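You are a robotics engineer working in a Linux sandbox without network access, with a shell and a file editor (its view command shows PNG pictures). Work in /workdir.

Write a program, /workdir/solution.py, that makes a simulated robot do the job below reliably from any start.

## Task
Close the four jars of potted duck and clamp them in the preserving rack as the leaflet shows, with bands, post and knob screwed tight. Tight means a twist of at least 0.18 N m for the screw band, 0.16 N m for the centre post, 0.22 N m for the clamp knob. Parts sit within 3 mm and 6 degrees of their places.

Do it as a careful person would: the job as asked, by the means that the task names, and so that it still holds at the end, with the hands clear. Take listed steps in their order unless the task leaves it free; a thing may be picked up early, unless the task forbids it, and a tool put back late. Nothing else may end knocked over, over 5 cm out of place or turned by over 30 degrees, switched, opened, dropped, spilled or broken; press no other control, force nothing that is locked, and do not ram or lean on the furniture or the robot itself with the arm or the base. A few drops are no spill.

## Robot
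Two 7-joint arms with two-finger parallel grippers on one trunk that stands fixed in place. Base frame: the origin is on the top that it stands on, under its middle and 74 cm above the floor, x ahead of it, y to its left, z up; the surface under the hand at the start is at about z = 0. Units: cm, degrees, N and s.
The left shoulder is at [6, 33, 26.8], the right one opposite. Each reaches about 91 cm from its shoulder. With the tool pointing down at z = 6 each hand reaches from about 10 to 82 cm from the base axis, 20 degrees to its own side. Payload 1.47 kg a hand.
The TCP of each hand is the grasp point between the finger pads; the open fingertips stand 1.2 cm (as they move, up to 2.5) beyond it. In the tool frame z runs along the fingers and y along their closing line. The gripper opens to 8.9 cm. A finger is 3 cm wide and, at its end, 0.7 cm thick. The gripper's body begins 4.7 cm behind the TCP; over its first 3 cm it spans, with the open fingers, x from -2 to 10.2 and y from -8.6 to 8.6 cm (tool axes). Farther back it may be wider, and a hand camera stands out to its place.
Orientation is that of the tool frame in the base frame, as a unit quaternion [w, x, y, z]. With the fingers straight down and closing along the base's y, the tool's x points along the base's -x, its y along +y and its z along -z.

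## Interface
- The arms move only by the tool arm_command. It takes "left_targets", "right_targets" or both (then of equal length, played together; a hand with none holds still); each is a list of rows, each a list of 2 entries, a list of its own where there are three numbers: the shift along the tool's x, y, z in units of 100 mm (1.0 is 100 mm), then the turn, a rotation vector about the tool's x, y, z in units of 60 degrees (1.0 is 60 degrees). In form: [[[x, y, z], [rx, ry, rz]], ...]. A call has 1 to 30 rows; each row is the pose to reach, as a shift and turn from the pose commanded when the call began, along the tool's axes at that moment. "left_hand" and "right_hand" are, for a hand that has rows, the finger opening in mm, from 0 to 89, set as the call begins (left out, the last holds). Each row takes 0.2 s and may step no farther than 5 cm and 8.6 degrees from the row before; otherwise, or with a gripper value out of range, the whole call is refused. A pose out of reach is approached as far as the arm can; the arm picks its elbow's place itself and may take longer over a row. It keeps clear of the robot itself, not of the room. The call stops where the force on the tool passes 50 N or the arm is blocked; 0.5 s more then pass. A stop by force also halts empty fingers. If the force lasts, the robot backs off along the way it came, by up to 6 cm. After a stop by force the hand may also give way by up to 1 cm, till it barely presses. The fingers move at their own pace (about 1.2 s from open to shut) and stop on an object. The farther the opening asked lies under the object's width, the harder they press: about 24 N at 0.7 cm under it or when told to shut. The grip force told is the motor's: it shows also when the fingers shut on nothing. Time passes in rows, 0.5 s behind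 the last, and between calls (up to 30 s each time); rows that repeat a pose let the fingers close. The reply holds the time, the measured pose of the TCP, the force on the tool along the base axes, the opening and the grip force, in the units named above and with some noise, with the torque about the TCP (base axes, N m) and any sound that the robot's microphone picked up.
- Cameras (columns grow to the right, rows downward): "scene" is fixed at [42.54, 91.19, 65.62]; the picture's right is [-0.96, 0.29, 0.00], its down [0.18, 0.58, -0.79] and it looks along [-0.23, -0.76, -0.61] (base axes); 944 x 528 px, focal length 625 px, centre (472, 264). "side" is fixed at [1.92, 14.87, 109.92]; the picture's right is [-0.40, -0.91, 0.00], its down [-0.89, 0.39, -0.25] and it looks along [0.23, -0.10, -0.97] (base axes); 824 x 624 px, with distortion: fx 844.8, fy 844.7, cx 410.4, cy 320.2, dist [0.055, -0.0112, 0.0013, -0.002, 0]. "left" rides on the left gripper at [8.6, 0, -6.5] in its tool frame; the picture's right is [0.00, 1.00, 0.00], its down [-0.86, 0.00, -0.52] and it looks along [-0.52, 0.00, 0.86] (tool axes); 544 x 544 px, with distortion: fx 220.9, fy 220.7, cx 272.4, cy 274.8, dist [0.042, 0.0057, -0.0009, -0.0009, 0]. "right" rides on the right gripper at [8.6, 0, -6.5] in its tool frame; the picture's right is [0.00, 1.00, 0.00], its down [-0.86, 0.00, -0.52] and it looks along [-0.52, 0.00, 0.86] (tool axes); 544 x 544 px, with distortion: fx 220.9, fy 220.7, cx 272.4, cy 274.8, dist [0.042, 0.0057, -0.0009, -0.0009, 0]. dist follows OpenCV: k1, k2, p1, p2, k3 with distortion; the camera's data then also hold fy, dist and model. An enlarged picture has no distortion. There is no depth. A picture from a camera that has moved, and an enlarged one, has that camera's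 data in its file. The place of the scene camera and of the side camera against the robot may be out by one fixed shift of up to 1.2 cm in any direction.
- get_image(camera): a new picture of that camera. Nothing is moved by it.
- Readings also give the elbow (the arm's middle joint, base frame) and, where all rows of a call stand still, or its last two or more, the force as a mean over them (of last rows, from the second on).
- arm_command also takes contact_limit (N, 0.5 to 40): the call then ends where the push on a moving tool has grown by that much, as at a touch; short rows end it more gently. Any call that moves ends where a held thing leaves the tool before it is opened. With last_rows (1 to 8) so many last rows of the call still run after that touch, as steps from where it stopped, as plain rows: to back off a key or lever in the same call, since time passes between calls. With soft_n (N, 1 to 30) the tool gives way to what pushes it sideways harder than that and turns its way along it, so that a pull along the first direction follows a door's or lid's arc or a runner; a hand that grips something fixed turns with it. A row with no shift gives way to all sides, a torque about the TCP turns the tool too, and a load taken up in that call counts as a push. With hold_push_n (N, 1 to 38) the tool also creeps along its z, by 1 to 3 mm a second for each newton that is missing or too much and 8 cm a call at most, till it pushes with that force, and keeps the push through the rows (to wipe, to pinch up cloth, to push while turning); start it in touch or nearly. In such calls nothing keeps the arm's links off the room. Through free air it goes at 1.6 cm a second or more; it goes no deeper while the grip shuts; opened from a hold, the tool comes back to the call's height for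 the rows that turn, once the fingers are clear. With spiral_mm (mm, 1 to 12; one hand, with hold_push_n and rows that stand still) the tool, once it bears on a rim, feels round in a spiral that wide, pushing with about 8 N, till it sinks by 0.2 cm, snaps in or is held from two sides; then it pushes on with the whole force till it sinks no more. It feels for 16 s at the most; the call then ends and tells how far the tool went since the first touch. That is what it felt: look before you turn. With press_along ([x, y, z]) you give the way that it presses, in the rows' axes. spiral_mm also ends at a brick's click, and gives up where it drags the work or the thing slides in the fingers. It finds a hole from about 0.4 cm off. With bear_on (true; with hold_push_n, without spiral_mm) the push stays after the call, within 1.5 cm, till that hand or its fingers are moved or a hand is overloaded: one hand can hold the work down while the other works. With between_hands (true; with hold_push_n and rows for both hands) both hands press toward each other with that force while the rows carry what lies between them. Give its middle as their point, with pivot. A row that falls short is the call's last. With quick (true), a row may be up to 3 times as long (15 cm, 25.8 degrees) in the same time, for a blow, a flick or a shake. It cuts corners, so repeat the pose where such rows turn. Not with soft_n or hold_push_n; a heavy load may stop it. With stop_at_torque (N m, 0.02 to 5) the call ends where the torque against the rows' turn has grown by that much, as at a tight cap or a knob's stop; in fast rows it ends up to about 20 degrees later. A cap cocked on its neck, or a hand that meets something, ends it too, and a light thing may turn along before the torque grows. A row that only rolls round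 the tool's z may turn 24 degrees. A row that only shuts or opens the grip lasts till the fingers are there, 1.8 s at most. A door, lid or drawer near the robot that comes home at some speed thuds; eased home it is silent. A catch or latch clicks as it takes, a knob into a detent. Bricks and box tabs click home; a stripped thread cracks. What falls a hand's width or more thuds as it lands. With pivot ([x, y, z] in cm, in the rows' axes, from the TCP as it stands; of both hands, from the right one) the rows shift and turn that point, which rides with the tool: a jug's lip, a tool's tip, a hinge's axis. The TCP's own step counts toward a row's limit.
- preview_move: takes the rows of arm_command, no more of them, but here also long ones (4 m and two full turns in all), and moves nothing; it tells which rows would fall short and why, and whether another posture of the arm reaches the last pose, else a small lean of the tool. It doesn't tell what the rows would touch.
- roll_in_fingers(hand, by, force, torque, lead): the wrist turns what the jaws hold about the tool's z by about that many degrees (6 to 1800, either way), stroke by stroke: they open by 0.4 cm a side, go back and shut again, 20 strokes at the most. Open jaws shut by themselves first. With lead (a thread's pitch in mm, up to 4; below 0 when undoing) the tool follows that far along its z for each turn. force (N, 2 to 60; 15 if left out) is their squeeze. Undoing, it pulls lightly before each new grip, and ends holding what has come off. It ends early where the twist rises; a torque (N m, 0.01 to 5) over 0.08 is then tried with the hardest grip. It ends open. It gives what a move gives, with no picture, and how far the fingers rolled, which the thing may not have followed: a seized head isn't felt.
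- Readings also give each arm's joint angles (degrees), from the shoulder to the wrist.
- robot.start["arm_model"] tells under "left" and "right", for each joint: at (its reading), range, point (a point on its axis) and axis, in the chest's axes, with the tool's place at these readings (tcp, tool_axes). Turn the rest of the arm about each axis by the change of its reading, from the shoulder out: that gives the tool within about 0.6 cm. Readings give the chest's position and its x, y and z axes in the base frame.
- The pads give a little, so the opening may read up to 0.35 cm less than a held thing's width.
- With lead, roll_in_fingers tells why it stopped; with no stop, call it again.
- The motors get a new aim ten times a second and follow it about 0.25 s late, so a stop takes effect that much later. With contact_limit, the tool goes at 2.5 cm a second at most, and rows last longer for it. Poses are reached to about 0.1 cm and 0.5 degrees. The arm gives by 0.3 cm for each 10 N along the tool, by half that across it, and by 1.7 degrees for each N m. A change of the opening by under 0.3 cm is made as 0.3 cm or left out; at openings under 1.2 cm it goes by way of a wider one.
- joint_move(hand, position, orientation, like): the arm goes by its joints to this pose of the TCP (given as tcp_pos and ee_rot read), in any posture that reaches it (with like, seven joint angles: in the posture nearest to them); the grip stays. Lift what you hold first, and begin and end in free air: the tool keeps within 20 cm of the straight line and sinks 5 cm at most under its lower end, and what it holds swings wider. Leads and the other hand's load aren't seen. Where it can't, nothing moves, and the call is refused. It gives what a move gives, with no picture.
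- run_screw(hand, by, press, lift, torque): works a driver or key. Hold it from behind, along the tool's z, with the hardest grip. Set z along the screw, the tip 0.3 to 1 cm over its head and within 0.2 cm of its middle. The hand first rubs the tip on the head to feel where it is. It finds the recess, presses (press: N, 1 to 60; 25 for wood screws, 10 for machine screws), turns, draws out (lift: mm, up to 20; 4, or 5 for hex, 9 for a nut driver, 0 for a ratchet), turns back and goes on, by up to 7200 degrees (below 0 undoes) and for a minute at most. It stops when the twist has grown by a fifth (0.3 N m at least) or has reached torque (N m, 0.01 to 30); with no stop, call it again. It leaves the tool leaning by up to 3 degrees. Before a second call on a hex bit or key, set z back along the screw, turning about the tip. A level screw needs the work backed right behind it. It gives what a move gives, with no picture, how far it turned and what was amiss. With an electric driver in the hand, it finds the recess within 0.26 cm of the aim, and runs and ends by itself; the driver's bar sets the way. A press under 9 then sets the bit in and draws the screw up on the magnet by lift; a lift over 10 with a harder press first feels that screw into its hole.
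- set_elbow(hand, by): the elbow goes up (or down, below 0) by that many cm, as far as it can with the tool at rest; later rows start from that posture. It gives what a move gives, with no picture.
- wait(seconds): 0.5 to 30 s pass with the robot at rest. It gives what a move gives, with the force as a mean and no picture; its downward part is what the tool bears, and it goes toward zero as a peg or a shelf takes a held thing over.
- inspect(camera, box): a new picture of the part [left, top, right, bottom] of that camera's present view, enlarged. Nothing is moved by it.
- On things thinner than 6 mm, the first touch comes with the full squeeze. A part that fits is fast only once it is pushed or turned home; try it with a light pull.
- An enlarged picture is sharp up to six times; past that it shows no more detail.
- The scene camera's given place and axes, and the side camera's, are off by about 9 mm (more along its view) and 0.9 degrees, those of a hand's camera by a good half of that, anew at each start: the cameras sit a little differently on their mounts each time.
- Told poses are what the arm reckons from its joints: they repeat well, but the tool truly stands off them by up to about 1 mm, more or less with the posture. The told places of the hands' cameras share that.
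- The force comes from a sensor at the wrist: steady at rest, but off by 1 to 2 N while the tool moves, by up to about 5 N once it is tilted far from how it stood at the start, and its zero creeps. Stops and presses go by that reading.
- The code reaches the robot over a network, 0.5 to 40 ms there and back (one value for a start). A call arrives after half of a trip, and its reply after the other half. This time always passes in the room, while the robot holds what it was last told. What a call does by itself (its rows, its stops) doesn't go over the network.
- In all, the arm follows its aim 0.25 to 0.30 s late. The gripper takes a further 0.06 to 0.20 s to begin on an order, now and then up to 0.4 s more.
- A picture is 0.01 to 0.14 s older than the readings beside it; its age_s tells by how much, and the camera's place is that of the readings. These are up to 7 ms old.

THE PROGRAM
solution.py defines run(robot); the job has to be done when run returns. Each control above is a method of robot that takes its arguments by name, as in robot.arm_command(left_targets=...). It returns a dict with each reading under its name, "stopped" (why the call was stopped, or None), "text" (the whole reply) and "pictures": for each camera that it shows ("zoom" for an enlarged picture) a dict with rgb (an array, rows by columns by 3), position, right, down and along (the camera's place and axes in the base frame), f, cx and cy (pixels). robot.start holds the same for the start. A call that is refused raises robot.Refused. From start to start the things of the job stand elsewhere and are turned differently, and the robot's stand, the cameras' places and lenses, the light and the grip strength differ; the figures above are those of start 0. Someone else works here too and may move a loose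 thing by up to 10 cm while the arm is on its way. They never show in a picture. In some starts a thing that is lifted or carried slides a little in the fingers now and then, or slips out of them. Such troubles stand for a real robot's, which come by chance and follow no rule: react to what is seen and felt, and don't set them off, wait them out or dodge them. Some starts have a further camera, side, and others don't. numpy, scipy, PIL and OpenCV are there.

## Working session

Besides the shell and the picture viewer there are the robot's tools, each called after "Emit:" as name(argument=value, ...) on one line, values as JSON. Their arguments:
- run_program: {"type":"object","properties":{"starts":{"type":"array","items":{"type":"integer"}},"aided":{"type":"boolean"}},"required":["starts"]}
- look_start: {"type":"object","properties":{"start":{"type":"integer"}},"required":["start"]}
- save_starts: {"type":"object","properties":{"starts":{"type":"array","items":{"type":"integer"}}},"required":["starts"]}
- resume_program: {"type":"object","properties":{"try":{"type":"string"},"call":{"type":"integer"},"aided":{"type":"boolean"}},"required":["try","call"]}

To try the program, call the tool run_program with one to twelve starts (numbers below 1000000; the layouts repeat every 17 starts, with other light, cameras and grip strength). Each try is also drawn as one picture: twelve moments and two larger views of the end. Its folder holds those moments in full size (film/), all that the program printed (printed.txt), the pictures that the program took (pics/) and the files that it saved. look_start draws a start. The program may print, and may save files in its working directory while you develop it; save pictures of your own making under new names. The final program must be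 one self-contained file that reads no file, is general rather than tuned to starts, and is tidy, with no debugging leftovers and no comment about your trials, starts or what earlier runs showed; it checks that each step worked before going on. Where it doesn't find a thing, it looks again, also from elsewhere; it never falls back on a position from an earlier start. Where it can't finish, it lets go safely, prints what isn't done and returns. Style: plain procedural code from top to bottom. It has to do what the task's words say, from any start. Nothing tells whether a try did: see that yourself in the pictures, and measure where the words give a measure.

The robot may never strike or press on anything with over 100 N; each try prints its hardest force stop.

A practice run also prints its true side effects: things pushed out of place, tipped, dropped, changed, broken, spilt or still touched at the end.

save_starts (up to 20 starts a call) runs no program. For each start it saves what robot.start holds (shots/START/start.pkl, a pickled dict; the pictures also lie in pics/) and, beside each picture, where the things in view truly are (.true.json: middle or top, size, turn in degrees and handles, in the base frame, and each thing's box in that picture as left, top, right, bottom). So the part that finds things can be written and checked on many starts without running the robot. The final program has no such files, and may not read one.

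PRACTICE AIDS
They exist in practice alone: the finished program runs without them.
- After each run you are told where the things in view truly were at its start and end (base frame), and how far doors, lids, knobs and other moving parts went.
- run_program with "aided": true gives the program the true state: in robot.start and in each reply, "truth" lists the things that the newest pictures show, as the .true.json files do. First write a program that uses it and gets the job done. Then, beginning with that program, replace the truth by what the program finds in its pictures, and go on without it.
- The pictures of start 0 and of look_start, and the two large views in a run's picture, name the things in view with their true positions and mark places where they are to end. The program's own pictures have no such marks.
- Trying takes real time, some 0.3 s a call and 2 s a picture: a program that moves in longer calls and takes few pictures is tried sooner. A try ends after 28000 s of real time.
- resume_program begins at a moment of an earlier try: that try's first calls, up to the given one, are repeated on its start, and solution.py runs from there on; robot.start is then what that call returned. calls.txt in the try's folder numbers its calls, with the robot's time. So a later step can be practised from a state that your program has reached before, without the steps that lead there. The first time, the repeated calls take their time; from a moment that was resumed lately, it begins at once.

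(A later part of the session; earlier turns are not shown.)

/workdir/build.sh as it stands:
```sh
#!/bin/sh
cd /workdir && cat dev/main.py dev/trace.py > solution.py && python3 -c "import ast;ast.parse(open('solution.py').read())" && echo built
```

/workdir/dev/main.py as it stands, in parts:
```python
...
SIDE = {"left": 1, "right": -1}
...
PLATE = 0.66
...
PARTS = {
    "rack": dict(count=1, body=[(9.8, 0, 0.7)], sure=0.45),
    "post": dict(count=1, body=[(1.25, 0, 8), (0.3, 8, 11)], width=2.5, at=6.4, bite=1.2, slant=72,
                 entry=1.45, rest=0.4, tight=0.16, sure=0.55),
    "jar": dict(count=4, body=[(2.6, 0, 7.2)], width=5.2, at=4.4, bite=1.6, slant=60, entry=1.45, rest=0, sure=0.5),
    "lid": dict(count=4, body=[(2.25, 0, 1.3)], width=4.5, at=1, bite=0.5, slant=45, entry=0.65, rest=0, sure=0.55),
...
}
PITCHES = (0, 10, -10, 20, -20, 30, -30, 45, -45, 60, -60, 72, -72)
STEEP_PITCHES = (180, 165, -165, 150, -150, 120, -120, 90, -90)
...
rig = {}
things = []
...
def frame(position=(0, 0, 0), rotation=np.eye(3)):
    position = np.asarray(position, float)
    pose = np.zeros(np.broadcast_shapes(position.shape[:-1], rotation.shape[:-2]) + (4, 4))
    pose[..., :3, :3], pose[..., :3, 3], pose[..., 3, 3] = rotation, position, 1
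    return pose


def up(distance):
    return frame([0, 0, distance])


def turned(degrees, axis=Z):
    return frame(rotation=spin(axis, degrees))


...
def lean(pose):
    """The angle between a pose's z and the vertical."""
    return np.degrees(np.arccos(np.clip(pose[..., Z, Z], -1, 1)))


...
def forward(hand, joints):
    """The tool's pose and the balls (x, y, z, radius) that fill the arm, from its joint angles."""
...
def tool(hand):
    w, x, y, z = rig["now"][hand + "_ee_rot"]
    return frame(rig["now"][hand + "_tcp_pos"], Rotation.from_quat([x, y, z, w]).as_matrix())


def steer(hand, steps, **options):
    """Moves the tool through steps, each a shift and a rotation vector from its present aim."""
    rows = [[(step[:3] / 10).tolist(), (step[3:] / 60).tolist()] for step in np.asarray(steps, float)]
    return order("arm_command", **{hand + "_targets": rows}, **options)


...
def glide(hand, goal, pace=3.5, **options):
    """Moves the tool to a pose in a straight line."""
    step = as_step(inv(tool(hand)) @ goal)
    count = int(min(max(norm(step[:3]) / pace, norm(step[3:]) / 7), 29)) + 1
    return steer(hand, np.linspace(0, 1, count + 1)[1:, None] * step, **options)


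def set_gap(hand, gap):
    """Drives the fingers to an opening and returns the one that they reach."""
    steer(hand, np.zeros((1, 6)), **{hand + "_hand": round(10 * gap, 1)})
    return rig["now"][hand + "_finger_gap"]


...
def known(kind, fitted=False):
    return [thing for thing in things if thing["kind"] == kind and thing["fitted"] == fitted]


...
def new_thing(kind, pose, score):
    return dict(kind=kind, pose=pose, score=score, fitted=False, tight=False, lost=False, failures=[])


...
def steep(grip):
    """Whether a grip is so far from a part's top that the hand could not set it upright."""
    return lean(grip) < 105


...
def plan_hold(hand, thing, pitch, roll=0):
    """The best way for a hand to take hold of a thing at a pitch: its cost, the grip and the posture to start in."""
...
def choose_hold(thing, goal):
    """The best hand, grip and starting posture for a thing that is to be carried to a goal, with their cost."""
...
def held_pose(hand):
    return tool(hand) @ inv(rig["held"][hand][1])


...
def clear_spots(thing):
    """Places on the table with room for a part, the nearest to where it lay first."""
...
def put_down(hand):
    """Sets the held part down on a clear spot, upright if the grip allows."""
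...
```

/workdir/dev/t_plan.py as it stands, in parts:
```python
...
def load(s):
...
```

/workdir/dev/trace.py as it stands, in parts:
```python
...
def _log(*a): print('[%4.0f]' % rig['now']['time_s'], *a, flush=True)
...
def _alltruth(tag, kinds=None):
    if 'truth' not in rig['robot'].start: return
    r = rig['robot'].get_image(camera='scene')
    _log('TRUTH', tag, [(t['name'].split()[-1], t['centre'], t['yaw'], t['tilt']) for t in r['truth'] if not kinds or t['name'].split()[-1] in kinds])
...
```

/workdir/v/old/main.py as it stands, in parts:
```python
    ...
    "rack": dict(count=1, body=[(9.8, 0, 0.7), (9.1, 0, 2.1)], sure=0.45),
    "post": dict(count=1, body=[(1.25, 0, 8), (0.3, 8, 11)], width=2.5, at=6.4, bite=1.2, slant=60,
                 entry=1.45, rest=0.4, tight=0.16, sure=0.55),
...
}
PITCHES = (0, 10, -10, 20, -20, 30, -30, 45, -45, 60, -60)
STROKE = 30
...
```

```bash
cd /workdir && python - <<'E'
import re
s=open('dev/main.py').read()
s=s.replace("PITCHES = (0, 10, -10, 20, -20, 30, -30, 45, -45, 60, -60)","PITCHES = (0, 10, -10, 20, -20, 30, -30, 45, -45, 60, -60, 72, -72)")
s=s.replace("width=2.5, at=6.4, bite=1.2, slant=60,","width=2.5, at=6.4, bite=1.2, slant=72,")
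open('dev/main.py','w').write(s)
E
cat > dev/t_fall2.py <<'E'
import sys; sys.path.insert(0,'dev')
from t_plan import *
rng=np.random.default_rng(2)
kind=sys.argv[1]
for s in map(int,sys.argv[2:]):
    for rep in range(8):
        rack=load(s)
        thing=known(kind)[0]
        spots=clear_spots(thing)
        spots=[p for p in spots if p[1]>rack['pose'][1,3]]
        spot=spots[rng.integers(len(spots))]
        yaw=rng.uniform(0,360)
        r,hh=PARTS[kind]['body'][0][0],PARTS[kind]['body'][-1][2]
        thing['pose']=frame([*spot,0])@turned(yaw)@up(r)@turned(90,Y)@up(-hh/2)@turned(rng.uniform(0,360))
        goal=rack['pose']@frame([4.3,4.3,PLATE]) if kind!='post' else rack['pose']@up(PLATE)
        t0=time.time()
        c,p=choose_hold(thing,goal)
        if p is None:
            print(s,kind,spot,'yaw %.0f'%yaw,'NONE',[(pt,h[0],'%.0f'%plan_hold(h,thing,pt)[0]) for pt in (45,-45,60,-60,72,-72) for h in SIDE if plan_hold(h,thing,pt)[0]<1e3],flush=True); continue
        h,grip,j=p
        print('%d %s %s yaw %.0f: %s c%.0f pitch %.0f tool lean %.0f steep %s %.0fs'%(s,kind,spot,yaw,h,c,180-lean(grip),180-lean(thing['pose']@grip),steep(grip),time.time()-t0),flush=True)
E
(OMP_NUM_THREADS=1 timeout 500 python dev/t_fall2.py jar 0 5 9 > v/fall.txt 2>&1 &) ; OMP_NUM_THREADS=1 timeout 500 python dev/t_fall2.py post 0 5 9 2>&1; sleep 20; cat v/fall.txt
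```

```text
0 post [39.4 29.7] yaw 107 NONE [(-72, 'l', '17')]
0 post [35.4 61.7] yaw 33: left c17 pitch 60 tool lean 31 steep False 1s
0 post [31.4 29.7] yaw 68 NONE [(-72, 'l', '16')]
0 post [31.4 33.7] yaw 99 NONE []
0 post [27.4 49.7] yaw 54: left c17 pitch 60 tool lean 30 steep False 1s
0 post [43.4 61.7] yaw 241: left c18 pitch 72 tool lean 18 steep False 1s
0 post [27.4 53.7] yaw 348: left c17 pitch 60 tool lean 31 steep False 1s
0 post [23.4 61.7] yaw 141: left c18 pitch 72 tool lean 19 steep False 1s
5 post [43.8 42. ] yaw 184 NONE []
5 post [23.8 50. ] yaw 279 NONE []
5 post [23.8 30. ] yaw 170 NONE []
5 post [19.8 30. ] yaw 39: left c23 pitch 72 tool lean 20 steep False 1s
5 post [23.8 26. ] yaw 318: right c18 pitch 60 tool lean 30 steep False 1s
5 post [27.8 54. ] yaw 306 NONE []
5 post [19.8 54. ] yaw 186: left c22 pitch 60 tool lean 30 steep False 1s
5 post [19.8 58. ] yaw 310 NONE [(-72, 'l', '20')]
9 post [23.8 55. ] yaw 221: left c26 pitch 72 tool lean 18 steep False 1s
9 post [23.8 19. ] yaw 179: left c30 pitch 72 tool lean 19 steep False 1s
9 post [31.8 63. ] yaw 188: left c17 pitch 72 tool lean 18 steep False 1s
9 post [39.8 59. ] yaw 36: left c15 pitch 60 tool lean 30 steep False 1s
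9 post [27.8 59. ] yaw 164: left c18 pitch 72 tool lean 20 steep False 1s
9 post [27.8 23. ] yaw 301: left c16 pitch 72 tool lean 18 steep False 2s
9 post [27.8 23. ] yaw 213: right c18 pitch 72 tool lean 20 steep False 2s
9 post [23.8  7. ] yaw 147: right c18 pitch 72 tool lean 19 steep False 2s
0 jar [43.6 32.8] yaw 107: left c17 pitch 60 tool lean 37 steep False 1s
0 jar [19.6 60.8] yaw 33: left c8 pitch 20 tool lean 70 steep False 1s
0 jar [39.6 60.8] yaw 68: left c9 pitch 45 tool lean 45 steep False 1s
0 jar [43.6 52.8] yaw 99: left c7 pitch 20 tool lean 70 steep False 1s
0 jar [23.6 28.8] yaw 54: left c14 pitch 150 tool lean 60 steep True 2s
0 jar [35.6 60.8] yaw 241: left c8 pitch 150 tool lean 60 steep True 2s
0 jar [19.6 28.8] yaw 348: left c13 pitch 45 tool lean 49 steep False 0s
0 jar [43.6 40.8] yaw 141: left c18 pitch 60 tool lean 37 steep False 0s
5 jar [23.5 55. ] yaw 184: left c11 pitch 20 tool lean 70 steep False 1s
5 jar [23.5 55. ] yaw 279: left c28 pitch 60 tool lean 31 steep False 1s
5 jar [19.5 31. ] yaw 170: right c11 pitch 150 tool lean 60 steep True 2s
5 jar [19.5 27. ] yaw 39: left c10 pitch 45 tool lean 46 steep False 1s
5 jar [19.5 27. ] yaw 318: right c10 pitch 30 tool lean 60 steep False 1s
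5 jar [43.5 47. ] yaw 306: left c10 pitch 45 tool lean 46 steep False 1s
5 jar [19.5 51. ] yaw 186: left c13 pitch 20 tool lean 70 steep False 1s
5 jar [27.5 39. ] yaw 310: right c15 pitch 45 tool lean 49 steep False 1s
9 jar [29.2 51.4] yaw 221: left c21 pitch 60 tool lean 33 steep False 1s
9 jar [37.2 59.4] yaw 179: left c10 pitch 20 tool lean 70 steep False 1s
9 jar [29.2 55.4] yaw 188: left c13 pitch 45 tool lean 48 steep False 2s
9 jar [33.2 43.4] yaw 36: left c16 pitch 90 tool lean 1 steep True 2s
9 jar [21.2 15.4] yaw 164: left c20 pitch 45 tool lean 49 steep False 2s
9 jar [21.2 11.4] yaw 301: left c9 pitch 30 tool lean 60 steep False 1s
9 jar [21.2 11.4] yaw 213: left c16 pitch 60 tool lean 38 steep False 2s
9 jar [37.2 63.4] yaw 147: left c9 pitch 20 tool lean 70 steep False 1s
```

```bash
cd /workdir && grep -l "left the tool" runs/*/printed.txt; grep -B3 -A2 "left the tool" runs/023_start102/printed.txt | cut -c1-260; ls runs | tail -20; cat build.sh; cat dev/summ.py
```

```text
runs/005_start0/printed.txt
runs/008_start0/printed.txt
runs/020_start7/printed.txt
runs/023_start102/printed.txt
[ 978] arm_c r {'contact_limit': 5} [28.21, -8.61, 3.9] q [50, -3, -2, 158, -1, 25, 34] gap 6.71 F [0.2, 0.4, 0.2] Tz 0.01   
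[ 980] arm_c r {'right_hand': 43.0} [28.2, -8.62, 3.9] q [50, -3, -2, 158, -1, 25, 34] gap 5.07 F [0.7, 0.2, 0.3] Tz 0.01   
[ 982] arm_c r  [28.22, -8.64, 5.91] q [50, -7, -2, 157, -1, 30, 34] gap 5.07 F [0.3, 0.5, -0.6] Tz 0.01   
[ 983] arm_c r  [28.16, -8.64, 18.65] q [51, -25, -3, 148, -2, 57, 35] gap 4.33 F [0.1, 0.5, -0.3] Tz 0.01  STOP stopped in row 5 (right hand): the held thing left the tool; the commanded pose is now the measured one stopped in row 5 (right hand): the held thi
[ 983] << pick_up False
[ 984] arm_c r  [28.15, -8.68, 22.03] q [51, -27, -3, 144, -2, 63, 34] gap 4.33 F [0.4, 0.4, 0.2] Tz 0.0   
022_start0
022_start3
022_start5
022_start8
023_start100
023_start101
023_start102
023_start103
023_start104
023_start105
023_start106
023_start107
024_start108
024_start109
024_start110
024_start111
024_start112
024_start113
024_start114
024_start115
#!/bin/sh
cd /workdir && cat dev/main.py dev/trace.py > solution.py && python3 -c "import ast;ast.parse(open('solution.py').read())" && echo built
import re,sys,ast,numpy as np
for f in sys.argv[1:]:
    L=open(f).read().split('\n'); print('==',f)
    out=[];i=0
    while i<len(L):
        l=L[i]
        m=re.match(r'\[ *(\d+)\] >> twist_tight (\w+) (\w+)',l)
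        if m:
            tz=[];grips=0
            while '<< twist_tight' not in L[i]:
                mm=re.search(r'Tz (-?[\d.]+)',L[i])
                if mm: tz.append(float(mm[1]))
                grips+= "_hand'" in L[i]
                i+=1
            out.append('%s %s %s n%d g%d T%.2f(%s)'%(m[1],m[2][0],m[3],len(tz),grips,max(tz)-tz[0],' '.join('%.2f'%(t-tz[0]) for t in tz[-4:]))+('' if 'True' in L[i] else ' FALSE'))
        i+=1
    print('  '+'\n  '.join(out))
    for l in L:
        if re.search(r'False$|REFUSED|left the tool|heard|blocked|spiral|Stopped|Not done|Traceback|put_down \w|>> find_rack|DIFF|stops so far: [1-9].*STOP',l) or ('STOP' in l and not re.search('as much as was asked|twist at the wrist|too hard',l)):
            print('   !',l[:60],'...',l[-130:] if len(l)>190 else l[60:])
```

```bash
cd /workdir && cat > dev/x3.py <<'E'

# ================= experiment: parts are let fall on the way, the program has to recover =================
_x = dict(rng=None, due=False)
_CHANCE = dict(post=0.3, jar=0.25, lid=0.6, band=0.6, cross=0.5, knob=1.0)
_travel = travel
def travel(hand, joints):
    if _x['due'] and rig['held'][hand] and not steep(rig['held'][hand][1]):
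        _x['due'] = False
        rng = _x['rng']; kind = rig['held'][hand][0]['kind']
        way = forward(hand, joints)[0][:3, 3] - tool(hand)[:3, 3]; way[2] = 0
        f = rng.uniform(0, 1) * (norm(way) - 4)
        if tool(hand)[0, 3] < 20: f = min(f, 3)
        glide(hand, frame(way / norm(way) * f) @ tool(hand))
        step = np.r_[tool(hand)[:3, :3].T @ way / norm(way) * rng.uniform(0.5, 2.5), 0, 0, 0]
        _log('DROP', kind, 'from', held_pose(hand)[:3, 3], 'speed %.0f' % (5 * norm(step)))
        steer(hand, np.arange(1, 4)[:, None] * step, **{hand + '_hand': 10 * PARTS[kind]['width'] + 12})
        set_gap(hand, PARTS[kind]['width'] - 0.8)
        _alltruth('after drop', (kind,))
        return False
    return _travel(hand, joints)
_install = install
def install(kind, seat, offset):
    if _x['rng'] is None: _x['rng'] = np.random.default_rng(int(abs(seat['pose'][0, 3] * 1000)))
    _x['due'] = _x['rng'].uniform() < _CHANCE[kind] and not seat.get('fake')
    if not seat.get('fake'):
        try: return _install(kind, seat, offset)
        except RuntimeError as e:
            _log('INSTALL FAILED', kind, e); _alltruth('failed', (kind,))
            for h in SIDE:
                if rig['held'][h]: put_down(h)
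    fake = dict(new_thing(kind, seat['pose'] @ offset, 1), fitted=True, fake=True, tight=True)
    things.append(fake)
    return fake
def _skipfake(name):
    f = globals()[name]
    def g(*a):
        if a[-1].get('fake'): return
        try: return f(*a)
        except RuntimeError as e: _log('STEP FAILED', name, e)
    globals()[name] = g
for _n in ('screw_home', 'run_down', 'tighten'): _skipfake(_n)
E
cat dev/main.py dev/trace.py dev/x3.py > solution.py && python3 -c "import ast;ast.parse(open('solution.py').read())" && cp dev/main.py dev/main_025.py
```

```text
(no output)
```

Emit:
run_program(starts=[0,3,5,8], aided=true)

```text
start 0: the program ran to its end; ended at 1722 s after 1068 calls; force stops 0; side effects: pd band2 on the floor; picture: runs/025_start0/film.png
truly, at the start (base frame, cm): preserving rack middle [31.8, 17.0, 1.0], turned -80.0 degrees; potted duck jar middle [19.6, 44.8, 4.5], turned -24.0 degrees; glass lid middle [15.9, -2.9, 0.8], turned -113.0 degrees; potted duck jar middle [23.8, 35.9, 4.5], turned 32.0 degrees; glass lid middle [1.3, -19.5, 0.7], turned 138.0 degrees; potted duck jar middle [35.7, 37.2, 4.5], turned 81.0 degrees; glass lid middle [21.2, -16.6, 1.6], turned -90.0 degrees; potted duck jar middle [20.3, 53.6, 4.5], turned 46.0 degrees; glass lid middle [13.0, -14.0, 0.7], turned 157.0 degrees; hold-down cross middle [38.8, -6.0, 1.8], turned -90.0 degrees; screw band middle [28.2, -1.0, 2.0], turned 90.0 degrees; screw band middle [28.2, -8.8, 2.0], turned 90.0 degrees; screw band middle [28.9, -21.0, 2.0], turned -159.0 degrees; screw band middle [40.0, -29.0, 1.7], turned -127.0 degrees; centre post middle [35.4, 53.7, 6.4], turned 84.0 degrees; clamp knob middle [27.4, -29.3, 1.1], turned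 -120.0 degrees
truly, at the end (base frame, cm): preserving rack middle [31.8, 16.9, 1.0], turned -80.0 degrees; potted duck jar middle [36.9, 13.5, 4.3], turned -71.0 degrees; glass lid middle [26.7, 20.4, 7.9], turned 79.0 degrees; potted duck jar middle [28.4, 11.8, 4.3], turned 180.0 degrees; glass lid middle [36.8, 13.5, 7.9], turned 21.0 degrees; potted duck jar middle [35.3, 21.9, 4.3], turned -43.0 degrees; glass lid middle [35.3, 21.9, 7.9], turned -34.0 degrees; potted duck jar middle [26.7, 20.5, 4.3], turned -137.0 degrees; glass lid middle [28.4, 11.8, 7.9], turned -40.0 degrees; hold-down cross middle [38.8, -5.9, 1.8], turned -89.0 degrees; screw band middle [35.3, 21.9, 7.8], turned -142.0 degrees; screw band middle [26.7, 20.5, 7.8], turned -82.0 degrees; screw band middle [-126.4, -124.8, -71.5], turned -90.0 degrees; screw band middle [28.4, 11.8, 7.8], turned 63.0 degrees; centre post middle [28.2, 44.6, 2.2], turned 44.0 degrees; clamp knob middle [27.4, -29.3, 1.1], turned -120.0 degrees
28.3  44.67  2.04] lean 90 score 0.78
[1722]    thing post fitted [31.74 16.89  6.16] lean 0 score 1.00
[1722]    thing jar fitted [36.87 13.51  4.27] lean 0 score 0.87
[1722]    thing lid fitted [36.86 13.52  7.88] lean 0 score 0.91
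[1722]    thing band fitted [26.71 20.4   7.79] lean 0 score 0.91
[1722]    thing band fitted [36.86 13.52  7.77] lean 0 score 1.00
[1722]    thing cross fitted [31.74 16.89  9.7 ] lean 0 score 1.00
[1722]    thing knob fitted [31.74 16.89 11.65] lean 0 score 1.00
--------------------------------------------------------------------------------------------------------------------------------------------------------------------------------------------------------------------------------------------------------------------------------------------------------------------------------------------------------------------------------------------------------------------------------------------------------------------------------------------------------------------------------------------------------------------------------------------------------------------------------------------------------------------------------------------------------------------------------------------------------------------------------------------------------------------------------------------------------------------------------------------------------------------------------------------------------------------------------------------------------------------------------------------------------------------------------------------------------------------------------------------------------------------------------------------------------------------------------------------------------------------------------------------------------------------------------------------------------------------------------------------------------------------------------------------------------------------------------------------------------------------------------------------------------------------------------------------------------------------------------------------------------------------------------------------------------------------------------------------------------------------------------------------------------------------------------------------------------------------------------------------------------------------------------------------------------------------------------------------------------------------------------------------------------------------------------

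start 3: the program ran to its end; ended at 2034 s after 1058 calls; force stops 0; side effects: none; picture: runs/025_start3/film.png
truly, at the start (base frame, cm): preserving rack middle [39.5, 10.3, 1.0], turned -90.0 degrees; potted duck jar middle [23.8, 40.3, 4.5], turned -37.0 degrees; glass lid middle [26.2, -6.0, 1.6], turned -90.0 degrees; potted duck jar middle [34.3, 36.3, 4.5], turned -134.0 degrees; glass lid middle [15.6, -4.7, 0.7], turned 48.0 degrees; potted duck jar middle [45.6, 36.2, 4.1], turned 70.0 degrees; glass lid middle [23.2, -21.9, 1.6], turned 93.0 degrees; potted duck jar middle [41.7, 26.9, 4.5], turned -32.0 degrees; glass lid middle [8.9, -14.1, 0.7], turned -125.0 degrees; hold-down cross middle [43.8, -11.0, 1.8], turned -90.0 degrees; screw band middle [33.2, -6.0, 2.0], turned 90.0 degrees; screw band middle [30.6, -32.2, 2.0], turned 55.0 degrees; screw band middle [33.2, -21.6, 2.0], turned 90.0 degrees; screw band middle [40.9, -30.7, 2.0], turned 34.0 degrees; centre post middle [37.5, 46.8, 6.4], turned 97.0 degrees; clamp knob middle [52.0, -30.1, 1.1], turned 62.0 degrees
truly, at the end (base frame, cm): preserving rack middle [39.5, 10.3, 1.0], turned -91.0 degrees; potted duck jar middle [35.2, 6.0, 4.3], turned 147.0 degrees; glass lid middle [35.2, 6.0, 7.9], turned -118.0 degrees; potted duck jar middle [35.4, 14.8, 4.3], turned 165.0 degrees; glass lid middle [35.4, 14.7, 7.9], turned 64.0 degrees; potted duck jar middle [44.0, 14.6, 4.3], turned -159.0 degrees; glass lid middle [44.0, 14.6, 7.9], turned -71.0 degrees; potted duck jar middle [43.7, 5.9, 4.3], turned 139.0 degrees; hold-down cross middle [39.6, 10.3, 9.7], turned 179.0 degrees; screw band middle [35.4, 14.8, 7.7], turned -80.0 degrees; screw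 band middle [43.7, 5.9, 7.7], turned -67.0 degrees; screw band middle [44.0, 14.6, 7.7], turned 13.0 degrees; screw band middle [35.2, 6.0, 7.7], turned -57.0 degrees; centre post middle [39.5, 10.3, 6.2], turned -159.0 degrees; clamp knob middle [42.7, -33.8, 1.7], turned 145.0 degrees; blue tea towel middle [32.4, -48.9, 2.7], its own corners [[21.8, -41.9, 0.1], [35.3, -49.3, 0.1], [46.4, -47.5, 0.4], [23.0, -46.0, 3.8]], 15% lying open
ted [43.98 14.55  7.87] lean 0 score 0.91
[2034]    thing lid fitted [43.7   5.9   7.85] lean 0 score 0.85
[2034]    thing post fitted [39.58 10.35  6.19] lean 0 score 0.81
[2034]    thing jar fitted [43.73  5.95  4.24] lean 0 score 0.80
[2034]    thing jar fitted [35.41 14.72  4.25] lean 0 score 0.87
[2034]    thing lid fitted [35.33  6.26  7.87] lean 0 score 0.79
[2034]    thing band fitted [35.24  6.11  7.84] lean 0 score 0.92
[2034]    thing knob  [ 42.71 -33.43   1.93] lean 180 score 0.85
----------------------------------------------------------------------------------------------------------------------------------------------------------------------------------------------------------------------------------------------------------------------------------------------------------------------------------------------------------------------------------------------------------------------------------------------------------------------------------------------------------------------------------------------------------------------------------------------------------------------------------------------------------------------------------------------------------------------------------------------------------------------------------------------------------------------------------------------------------------------------------------------------------------------------------------------------------------------------------------------------------------------------------------------------------------------------------------------------------------------------------------------------------------------------------------------------------------------------------------------------------------------------------------------------------------------------------------------------------------------------------------------------------------------------------------------------------------------------------------------------------------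----------------------------------------------------------------------------------------------------------------------------------------------------------------------------------------------------------------------------------------------------------------------------------------------------------------------------------------------------------------------------------------------------------------------------------------------------------------------------------------------------------------------------------------------------------------

start 5: the program ran to its end; ended at 1767 s after 1029 calls; force stops 0; side effects: none; picture: runs/025_start5/film.png
truly, at the start (base frame, cm): preserving rack middle [36.5, 22.2, 1.0], turned -83.0 degrees; potted duck jar middle [39.5, 51.0, 4.5], turned -167.0 degrees; glass lid middle [16.7, -5.5, 0.7], turned -43.0 degrees; potted duck jar middle [28.4, 46.6, 4.5], turned 160.0 degrees; glass lid middle [26.3, -12.1, 1.6], turned -171.0 degrees; potted duck jar middle [28.7, 60.0, 4.5], turned -179.0 degrees; glass lid middle [6.4, -13.7, 0.7], turned 103.0 degrees; potted duck jar middle [37.5, 40.5, 4.5], turned -130.0 degrees; glass lid middle [10.8, 5.1, 0.7], turned 127.0 degrees; hold-down cross middle [43.8, -1.0, 1.8], turned -90.0 degrees; screw band middle [32.6, 5.9, 2.0], turned -95.0 degrees; screw band middle [51.8, -12.4, 1.7], turned 67.0 degrees; screw band middle [33.2, -11.6, 2.0], turned 90.0 degrees; screw band middle [46.4, -22.7, 2.0], turned -103.0 degrees; centre post middle [39.8, 58.0, 6.4], turned 90.0 degrees; clamp knob middle [35.9, -20.2, 2.0], turned 154.0 degrees
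truly, at the end (base frame, cm): preserving rack middle [36.5, 22.2, 1.0], turned -83.0 degrees; potted duck jar middle [31.8, 26.0, 4.3], turned -95.0 degrees; glass lid middle [31.8, 25.9, 7.9], turned -123.0 degrees; potted duck jar middle [41.4, 18.5, 4.3], turned 68.0 degrees; glass lid middle [40.3, 26.9, 7.9], turned 153.0 degrees; potted duck jar middle [32.9, 17.4, 4.3], turned -4.0 degrees; glass lid middle [41.5, 18.5, 7.9], turned -29.0 degrees; potted duck jar middle [40.3, 27.0, 4.3], turned -102.0 degrees; glass lid middle [32.9, 17.4, 7.9], turned 61.0 degrees; hold-down cross middle [43.8, -1.0, 1.8], turned -90.0 degrees; screw band middle [32.9, 17.4, 7.8], turned 29.0 degrees; screw band middle [31.8, 26.0, 7.8], turned 165.0 degrees; screw band middle [40.3, 27.0, 7.7], turned -130.0 degrees; screw band middle [41.4, 18.5, 7.8], turned 23.0 degrees; centre post middle [31.3, 21.4, 1.9], turned 111.0 degrees; clamp knob middle [35.9, -20.2, 2.0], turned 154.0 degrees
[40.46 26.96  7.87] lean 0 score 0.86
[1767]    thing lid fitted [31.94 25.83  7.85] lean 0 score 0.95
[1767]    thing lid fitted [41.53 18.47  7.91] lean 0 score 0.96
[1767]    thing band fitted [40.38 26.99  7.85] lean 0 score 0.93
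[1767]    thing band fitted [31.9  26.03  7.8 ] lean 0 score 0.95
[1767]    thing band fitted [41.45 18.53  7.83] lean 0 score 0.92
[1767]    thing cross fitted [36.67 22.24  9.7 ] lean 0 score 1.00
[1767]    thing knob fitted [36.67 22.24 11.65] lean 0 score 1.00
--------------------------------------------------------------------------------------------------------------------------------------------------------------------------------------------------------------------------------------------------------------------------------------------------------------------------------------------------------------------------------------------------------------------------------------------------------------------------------------------------------------------------------------------------------------------------------------------------------------------------------------------------------------------------------------------------------------------------------------------------------------------------------------------------------------------------------------------------------------------------------------------------------------------------------------------------------------------------------------------------------------------------------------------------------------------------------------------------------------------------------------------------------------------------------------------------------------------------------------------------------------------------------------------------------------------------------------------------------------------------------------------------------------------------------------------------------------------------------------------------------------------------------------------------------------------------------------------------------------------------------------------------------------------------------------------------------------------------------------------------------------------------------------------------------------------------------------------------------------------------------------------------------------------------------------------------------------------------------------------------------------------------------------------------------------------------------

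start 8: the program ran to its end; ended at 3080 s after 1600 calls; force stops 0; side effects: pd jar0 was dropped, not set down; pd post was dropped, not set down; pd jar1 was dropped, not set down; picture: runs/025_start8/film.png
truly, at the start (base frame, cm): preserving rack middle [33.6, 10.7, 1.0], turned -91.0 degrees; potted duck jar middle [24.8, 39.5, 4.5], turned -159.0 degrees; glass lid middle [26.2, -6.0, 1.6], turned -90.0 degrees; potted duck jar middle [26.6, 27.9, 4.5], turned 97.0 degrees; glass lid middle [23.3, -13.1, 1.6], turned 147.0 degrees; potted duck jar middle [42.9, 40.6, 4.5], turned -64.0 degrees; glass lid middle [11.9, -15.2, 0.7], turned -120.0 degrees; potted duck jar middle [40.7, 28.1, 4.5], turned -8.0 degrees; glass lid middle [13.9, -4.8, 0.7], turned 172.0 degrees; hold-down cross middle [43.8, -11.0, 1.8], turned -90.0 degrees; screw band middle [33.2, -6.0, 2.0], turned 90.0 degrees; screw band middle [33.2, -13.8, 2.0], turned 90.0 degrees; screw band middle [33.2, -21.6, 2.0], turned 90.0 degrees; screw band middle [33.2, -29.4, 2.0], turned 90.0 degrees; centre post middle [39.8, 48.0, 6.4], turned 90.0 degrees; clamp knob middle [39.5, -31.7, 2.0], turned 177.0 degrees
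truly, at the end (base frame, cm): preserving rack middle [33.6, 10.7, 1.0], turned -91.0 degrees; potted duck jar middle [24.1, 36.2, 4.5], turned 61.0 degrees; glass lid middle [25.8, -3.4, 1.6], turned -179.0 degrees; potted duck jar middle [37.9, 6.4, 4.3], turned -65.0 degrees; glass lid middle [38.0, 14.9, 7.9], turned -70.0 degrees; potted duck jar middle [38.1, 14.9, 4.3], turned -147.0 degrees; glass lid middle [37.9, 6.4, 7.9], turned 48.0 degrees; potted duck jar middle [29.5, 15.1, 4.3], turned -7.0 degrees; glass lid middle [29.5, 15.1, 7.9], turned 10.0 degrees; hold-down cross middle [43.8, -11.0, 1.8], turned -90.0 degrees; screw band middle [29.5, 15.1, 7.8], turned 105.0 degrees; screw band middle [37.9, 6.4, 7.7], turned -103.0 degrees; screw band middle [24.1, -11.0, 2.0], turned 73.0 degrees; screw band middle [38.1, 14.9, 7.8], turned -31.0 degrees; centre post middle [28.4, 22.3, 1.2], turned 136.0 degrees; clamp knob middle [39.5, -31.7, 2.0], turned 177.0 degrees
itted [29.34  6.47  4.26] lean 0 score 1.00
[3080]    thing lid fitted [29.45 15.09  7.87] lean 0 score 0.82
[3080]    thing lid  [26.13 -3.93  1.56] lean 180 score 0.90
[3080]    thing lid fitted [29.34  6.47  7.87] lean 0 score 1.00
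[3080]    thing band  [ 24.09 -11.05   1.87] lean 180 score 0.96
[3080]    thing band fitted [29.34  6.47  7.76] lean 0 score 1.00
[3080]    thing cross fitted [33.71 10.63  9.71] lean 0 score 1.00
[3080]    thing knob fitted [33.71 10.63 11.66] lean 0 score 1.00
--------------------------------------------------------------------------------------------------------------------------------------------------------------------------------------------------------------------------------------------------------------------------------------------------------------------------------------------------------------------------------------------------------------------------------------------------------------------------------------------------------------------------------------------------------------------------------------------------------------------------------------------------------------------------------------------------------------------------------------------------------------------------------------------------------------------------------------------------------------------------------------------------------------------------------------------------------------------------------------------------------------------------------------------------------------------------------------------------------------------------------------------------------------------------------------------------------------------------------------------------------------------------------------------------------------------------------------------------------------------------------------------------------------------------------------------------------------------------------------------------------------------------------------------------------------------------------------------------------------------------------------------------------------------------------------------------------------------------------------------------------------------------------------------------------------------------------------------------------------------------------------------------------------------------------------------------------------------------------------------------------------------------------------------------------------------------------
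```

```bash
cd /workdir; for s in 0 3 5 8; do echo "=== $s"; grep -E "DROP|TRUTH after drop|FINDS|>> search|pass_over|INSTALL FAILED|STEP FAILED|put_down|pick_up|<< set_on|find_rack|REFUSED|Traceback" runs/025_start$s/printed.txt | grep -v "<< pick_up True" | grep -v "TRUTH pick_up" | cut -c1-230 | awk '/DROP/{p=1} p{print} /<< set_on True/{p=0}' | head -70; done | cut -c1-200 | head -150
```

```text
=== 0
[ 186] DROP post from [34.09 39.84 14.25] speed 4
[ 189] TRUTH after drop [('post', [28.2, 44.6, 2.2], 44.0, 90)]
[ 189] << set_on False
[ 189] >> search left post
[ 190] FINDS left post ['[28.27 44.44  2.34] lean 91 0.72 TRUE off [-0.07  0.16 -0.14] tilt 90 yaw 44.0']
[ 206] FINDS left post ['[28.31 44.65  2.12] lean 90 0.71 TRUE off [-0.11 -0.05  0.08] tilt 90 yaw 44.0', '[37.72 -3.56  8.2 ] lean 25 0.62 TRUE off [-9.52 48.16 -6.  ] tilt 90 yaw 44.0']
[ 230] FINDS left post ['[28.45 44.35  1.19] lean 95 0.60 TRUE off [-0.25  0.25  1.01] tilt 90 yaw 44.0']
[ 252] FINDS right post ['[28.3  44.67  2.04] lean 90 0.78 TRUE off [-0.1  -0.07  0.16] tilt 90 yaw 44.0']
[ 252] INSTALL FAILED post no post is to be seen within reach
[ 252] >> pick_up left jar [35.76 37.22  1.01] lean 0.3 pitch 0
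[ 323] << set_on True
[ 405] DROP jar from [20.37 41.8  16.64] speed 5
[ 408] TRUTH after drop [('jar', [19.0, 42.4, 4.5], -22.0, 0), ('jar', [23.8, 35.9, 4.5], 32.0, 0), ('jar', [35.3, 21.9, 4.3], 46.0, 0), ('jar', [26.7, 20.4, 4.3], -49.0, 0)]
[ 408] << set_on False
[ 408] >> search left jar
[ 409] FINDS left jar ['[19.   42.45  4.58] lean 0 0.87 TRUE off [-0.   -0.05 -0.08] tilt 0 yaw -22.0']
[ 409] >> pick_up left jar [23.88 35.79  0.97] lean 0.2 pitch 20
[ 475] << set_on True
[ 721] DROP lid from [  3.55 -17.79  19.19] speed 10
[ 724] TRUTH after drop [('lid', [26.8, 20.4, 7.9], 167.0, 0), ('lid', [3.2, -18.1, 0.7], 125.0, 180), ('lid', [35.2, 21.8, 7.9], 56.0, 0), ('lid', [28.3, 11.8, 7.9], 47.0, 0)]
[ 724] << set_on False
[ 724] >> search right lid
[ 725] FINDS right lid ['[ 54.2  -47.76   1.53] lean 153 0.87 TRUE off [-51.    29.66  -0.83] tilt 180 yaw 125.0', '[ 55.82 -44.49   0.65] lean 153 0.86 TRUE off [-52.62  26.39   0.05] tilt 180 yaw 12
[ 725] >> pick_up right lid [  3.17 -18.15   1.46] lean 179.6 pitch 165
[ 763] >> pass_over right
[ 786] << pass_over True
[ 806] << set_on True
[ 840] DROP band from [31.82 -1.92 19.46] speed 11
[ 843] TRUTH after drop [('band', [27.8, -0.9, 2.0], 91.0, 0), ('band', [28.2, -8.8, 2.0], 90.0, 0), ('band', [38.1, -0.6, 2.2], -22.0, 175), ('band', [40.0, -29.0, 1.7], -127.0, 16)]
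[ 843] << set_on False
[ 843] >> search left band
[ 844] FINDS left band ['[38.15 -0.58  2.15] lean 175 0.95 TRUE off [-0.05 -0.02  0.05] tilt 175 yaw -22.0', '[38.09 -0.65  1.68] lean 10 0.68 TRUE off [0.01 0.05 0.52] tilt 175 yaw -22.0']
[ 844] >> pick_up right band [28.33 -1.14  0.49] lean 0.2 pitch 0
[ 903] << set_on True
[ 995] DROP band from [27.89 -4.48 19.35] speed 11
[ 997] TRUTH after drop [('band', [35.3, 21.9, 7.8], -139.0, 0), ('band', [28.1, 4.0, 1.7], -106.0, 164), ('band', [38.1, -0.6, 2.2], -22.0, 175), ('band', [40.0, -29.0, 1.7], -127.0, 16)]
[ 997] << set_on False
[ 997] >> search right band
[ 998] FINDS right band ['[28.07  3.92  1.75] lean 164 0.91 TRUE off [ 0.03  0.08 -0.05] tilt 164 yaw -106.0', '[28.    3.79  1.37] lean 11 0.68 TRUE off [0.1  0.21 0.33] tilt 164 yaw -106.0', '[ 58.5
[ 998] >> pick_up left band [28.06  4.21  2.76] lean 164.0 pitch 165
[1040] >> pass_over left
[1064] << pass_over True
[1085] << set_on True
[1249] DROP band from [31.77  9.21 27.14] speed 9
[1251] TRUTH after drop [('band', [35.3, 21.9, 7.8], -139.0, 0), ('band', [26.8, 20.5, 7.8], -79.0, 0), ('band', [-30.0, -26.3, -70.0], 86.0, 51), ('band', [40.0, -29.0, 1.7], -127.0, 16)]
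[1251] << set_on False
[1251] >> search right band
[1252] FINDS right band []
[1271] FINDS left band ['[26.93 20.27  9.85] lean 170 0.73 TRUE off [-0.13  0.23 -2.05] tilt 0 yaw -79.0']
[1271] >> pick_up right band [ 40.18 -28.55   0.87] lean 15.7 pitch 0
[1320] << set_on True
=== 3
[ 425] DROP jar from [40.58 24.7  16.9 ] speed 3
[ 428] TRUTH after drop [('jar', [23.8, 40.3, 4.5], -37.0, 0), ('jar', [34.2, 36.3, 4.5], -134.0, 0), ('jar', [43.9, 14.6, 4.3], -70.0, 0), ('jar', [50.7, 23.4, 2.6], -180.0, 90)]
[ 428] << set_on False
[ 428] >> search left jar
[ 429] FINDS left jar ['[50.85 23.4   2.59] lean 90 0.80 TRUE off [-0.15 -0.    0.01] tilt 90 yaw -180.0']
[ 429] >> pick_up left jar [34.29 36.25  0.93] lean 0.1 pitch 0
[ 459] << pick_up False
[ 459] >> search left jar
[ 462] FINDS left jar ['[28.19 30.95  4.56] lean 0 0.87 TRUE off [-0.09  0.05 -0.06] tilt 0 yaw -136.0', '[19.86 42.23  1.56] lean 36 0.56 TRUE off [ 3.94 -1.93  2.94] tilt 0 yaw -37.0', '[26.41 30.56
[ 462] >> pick_up right jar [28.19 30.94  0.96] lean 0.1 pitch 0
[ 530] << set_on True
[ 731] DROP lid from [30.41 -1.2  19.04] speed 10
[ 734] TRUTH after drop [('lid', [30.3, 0.3, 0.7], -110.0, 0), ('lid', [15.6, -4.7, 0.7], 48.0, 0), ('lid', [23.2, -21.9, 1.6], 93.0, 0), ('lid', [8.9, -14.1, 0.7], -125.0, 0)]
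[ 734] << set_on False
[ 734] >> search right lid
[ 735] FINDS right lid ['[30.44  0.28  0.65] lean 1 0.77 TRUE off [-0.14  0.02  0.05] tilt 0 yaw -110.0']
[ 735] >> pick_up left lid [ 23.35 -22.06   0.79] lean 0.5 pitch 10
[ 808] << set_on True
[ 932] DROP lid from [32.52  2.79 18.74] speed 7
[ 934] TRUTH after drop [('lid', [28.6, -5.5, 1.6], 118.0, 0), ('lid', [35.3, 14.8, 7.9], 153.0, 0), ('lid', [44.0, 14.5, 7.9], 17.0, 0), ('lid', [8.9, -14.1, 0.7], -125.0, 0)]
[ 934] << set_on False
[ 934] >> search left lid
[ 935] FINDS left lid ['[28.68 -5.64  1.49] lean 1 0.79 TRUE off [-0.08  0.14  0.11] tilt 0 yaw 118.0']
[ 935] >> pick_up right lid [28.68 -5.65  0.84] lean 1.0 pitch 0
[ 995] << set_on True
[1294] DROP band from [ 39.91 -25.25  19.46] speed 6
[1296] TRUTH after drop [('band', [35.3, 14.8, 7.8], -76.0, 0), ('band', [30.5, -32.2, 2.0], 55.0, 0), ('band', [44.0, 14.6, 7.8], 14.0, 0), ('band', [41.0, -28.8, 2.0], -3.0, 180)]
[1296] << set_on False
[1296] >> search right band
[1298] FINDS right band ['[ 41.01 -28.86   2.11] lean 180 0.92 TRUE off [-0.01  0.06 -0.11] tilt 180 yaw -3.0', '[ 40.94 -28.89   1.66] lean 25 0.72 TRUE off [0.06 0.09 0.34] tilt 180 yaw -3.0']
[1298] >> pick_up right band [ 41.01 -28.86   3.16] lean 179.8 pitch 180
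[1332] >> pass_over right
[1335] REFUSED joint_move {'hand': 'right', 'position': [38.0, -0.3, 26.8], 'orientation': [0.4336396352520961, -0.2489121262439671, 0.4316099078210997, 0.750807770083527], 'like': [13.8, 21.3, 0.5, 1
[1336] REFUSED joint_move {'hand': 'right', 'position': [38.0, -0.3, 26.8], 'orientation': [0.4336396352520961, -0.2489121262439671, 0.4316099078210997, 0.750807770083527], 'like': [13.8, 21.3, 0.5, 1
[1338] REFUSED joint_move {'hand': 'right', 'position': [38.0, -0.3, 26.8], 'orientation': [0.4336396352520961, -0.2489121262439671, 0.4316099078210997, 0.750807770083527], 'like': [13.8, 21.3, 0.5, 1
[1338] << pass_over False
[1338] TRUTH pass_over [('rack', [39.5, 10.3, 1.0], -91.0, 0), ('jar', [35.2, 6.2, 4.3], -129.0, 0), ('lid', [35.3, 6.2, 7.9], -33.0, 0), ('jar', [35.3, 14.8, 4.3], 166.0, 0), ('lid', [35.4, 14.8, 7.9
[1338] >> put_down right
[1357] << put_down 
[1357] >> pick_up right band [ 40.94 -28.86   3.  ] lean 179.7 pitch 180
[1387] >> pass_over right
[1390] REFUSED joint_move {'hand': 'right', 'position': [38.0, -0.2, 26.8], 'orientation': [0.6130568571820412, -0.35234910963627736, 0.34924732817493664, 0.6148477035520823], 'like': [14.3, 21.6, 0.1
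[1392] REFUSED joint_move {'hand': 'right', 'position': [38.0, -0.2, 26.8], 'orientation': [0.6130568571820412, -0.35234910963627736, 0.34924732817493664, 0.6148477035520823], 'like': [14.3, 21.6, 0.1
[1393] REFUSED joint_move {'hand': 'right', 'position': [38.0, -0.2, 26.8], 'orientation': [0.6130568571820412, -0.35234910963627736, 0.34924732817493664, 0.6148477035520823], 'like': [14.3, 21.6, 0.1
[1394] << pass_over False
[1394] TRUTH pass_over [('rack', [39.5, 10.3, 1.0], -91.0, 0), ('jar', [35.2, 6.2, 4.3], -129.0, 0), ('lid', [35.3, 6.2, 7.9], -33.0, 0), ('jar', [35.3, 14.8, 4.3], 166.0, 0), ('lid', [35.4, 14.8, 7.9
[1394] >> put_down right
[1417] << put_down 
[1417] >> pick_up left band [ 40.99 -28.99   3.03] lean 179.7 pitch 165
[1452] >> pass_over left
[1476] << pass_over True
[1514] << set_on True
[1965] DROP knob from [ 51.25 -29.17  18.85] speed 11
[1967] TRUTH after drop [('knob', [62.6, -45.5, 1.1], -21.0, 180)]
[1967] << set_on False
[1967] >> search right knob
[1968] FINDS right knob ['[ 62.68 -45.61   1.05] lean 179 0.85 TRUE off [-0.08  0.11  0.05] tilt 180 yaw -21.0', '[ 62.69 -45.54   0.47] lean 1 0.76 TRUE off [-0.09  0.04  0.63] tilt 180 yaw -21.0']
[1968] >> pick_up right knob [ 62.67 -45.62   2.1 ] lean 179.1 pitch 165
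[1996] >> pass_over right
[1999] REFUSED joint_move {'hand': 'right', 'position': [38.4, -0.5, 26.5], 'orientation': [0.8603720996391143, -0.47676785468662297, -0.04387520527421691, 0.17472043172520657], 'like': [14.1, 31.1, -
[2001] REFUSED joint_move {'hand': 'right', 'position': [38.4, -0.5, 26.5], 'orientation': [0.8603720996391143, -0.47676785468662297, -0.04387520527421691, 0.17472043172520657], 'like': [14.1, 31.1, -
[2002] REFUSED joint_move {'hand': 'right', 'position': [38.4, -0.5, 26.5], 'orientation': [0.8603720996391143, -0.47676785468662297, -0.04387520527421691, 0.17472043172520657], 'like': [14.1, 31.1, -
[2004] << pass_over False
[2004] TRUTH pass_over [('rack', [39.5, 10.3, 1.0], -91.0, 0), ('jar', [35.2, 6.0, 4.3], 147.0, 0), ('lid', [35.2, 6.0, 7.9], -118.0, 0), ('jar', [35.4, 14.8, 4.3], 165.0, 0), ('lid', [35.4, 14.7, 7.9
[2004] >> put_down right
[2023] << put_down 
[2023] >> pick_up right knob [ 42.7  -33.44   2.98] lean 179.6 pitch 180
[2034] << pick_up False
Traceback (most recent call last):
=== 5
[ 206] DROP post from [37.   26.79 14.3 ] speed 10
[ 209] TRUTH after drop [('post', [31.3, 21.4, 1.9], 111.0, 90)]
[ 209] << set_on False
[ 209] >> search left post
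[ 210] FINDS left post ['[31.38 21.38  1.74] lean 89 0.66 TRUE off [-0.08  0.02  0.16] tilt 90 yaw 111.0']
[ 225] FINDS left post ['[31.49 21.34  1.75] lean 90 0.74 TRUE off [-0.19  0.06  0.15] tilt 90 yaw 111.0', '[41.89  1.1   8.84] lean 22 0.58 TRUE off [-10.59  20.3   -6.94] tilt 90 yaw 111.0']
[ 225] INSTALL FAILED post no post is to be seen within reach
[ 225] >> pick_up left jar [37.72 40.37  1.11] lean 0.2 pitch 0
[ 292] << set_on True
[ 472] DROP lid from [32.73  5.95 19.1 ] speed 7
[ 474] TRUTH after drop [('lid', [16.7, -5.5, 0.7], -43.0, 0), ('lid', [33.0, 5.9, 3.7], -172.0, 0), ('lid', [6.4, -13.7, 0.7], 103.0, 0), ('lid', [10.8, 5.1, 0.7], 127.0, 0)]
[ 474] << set_on False
[ 474] >> search left lid
[ 476] FINDS left lid ['[33.05  5.87  3.77] lean 1 0.86 TRUE off [-0.05  0.03 -0.07] tilt 0 yaw -172.0']
[ 476] >> pick_up left lid [33.06  5.87  3.12] lean 0.7 pitch 0
[ 537] << set_on True
[ 579] DROP lid from [18.03 -2.72 19.15] speed 5
[ 582] TRUTH after drop [('lid', [19.2, -3.0, 0.7], 165.0, 180), ('lid', [40.4, 27.0, 7.9], -121.0, 0), ('lid', [6.4, -13.7, 0.7], 103.0, 0), ('lid', [10.8, 5.1, 0.7], 127.0, 0)]
[ 582] << set_on False
[ 582] >> search right lid
[ 583] FINDS right lid ['[19.37 -2.78  0.95] lean 179 0.95 TRUE off [-0.17 -0.22 -0.25] tilt 180 yaw 165.0', '[19.34 -2.87  0.54] lean 31 0.74 TRUE off [-0.14 -0.13  0.16] tilt 180 yaw 165.0']
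[ 583] >> pick_up left lid [19.36 -2.79  1.6 ] lean 178.6 pitch 180
[ 637] >> pass_over left
[ 660] << pass_over True
[ 680] << set_on True
[ 803] DROP lid from [  8.8  -11.64  19.17] speed 10
```

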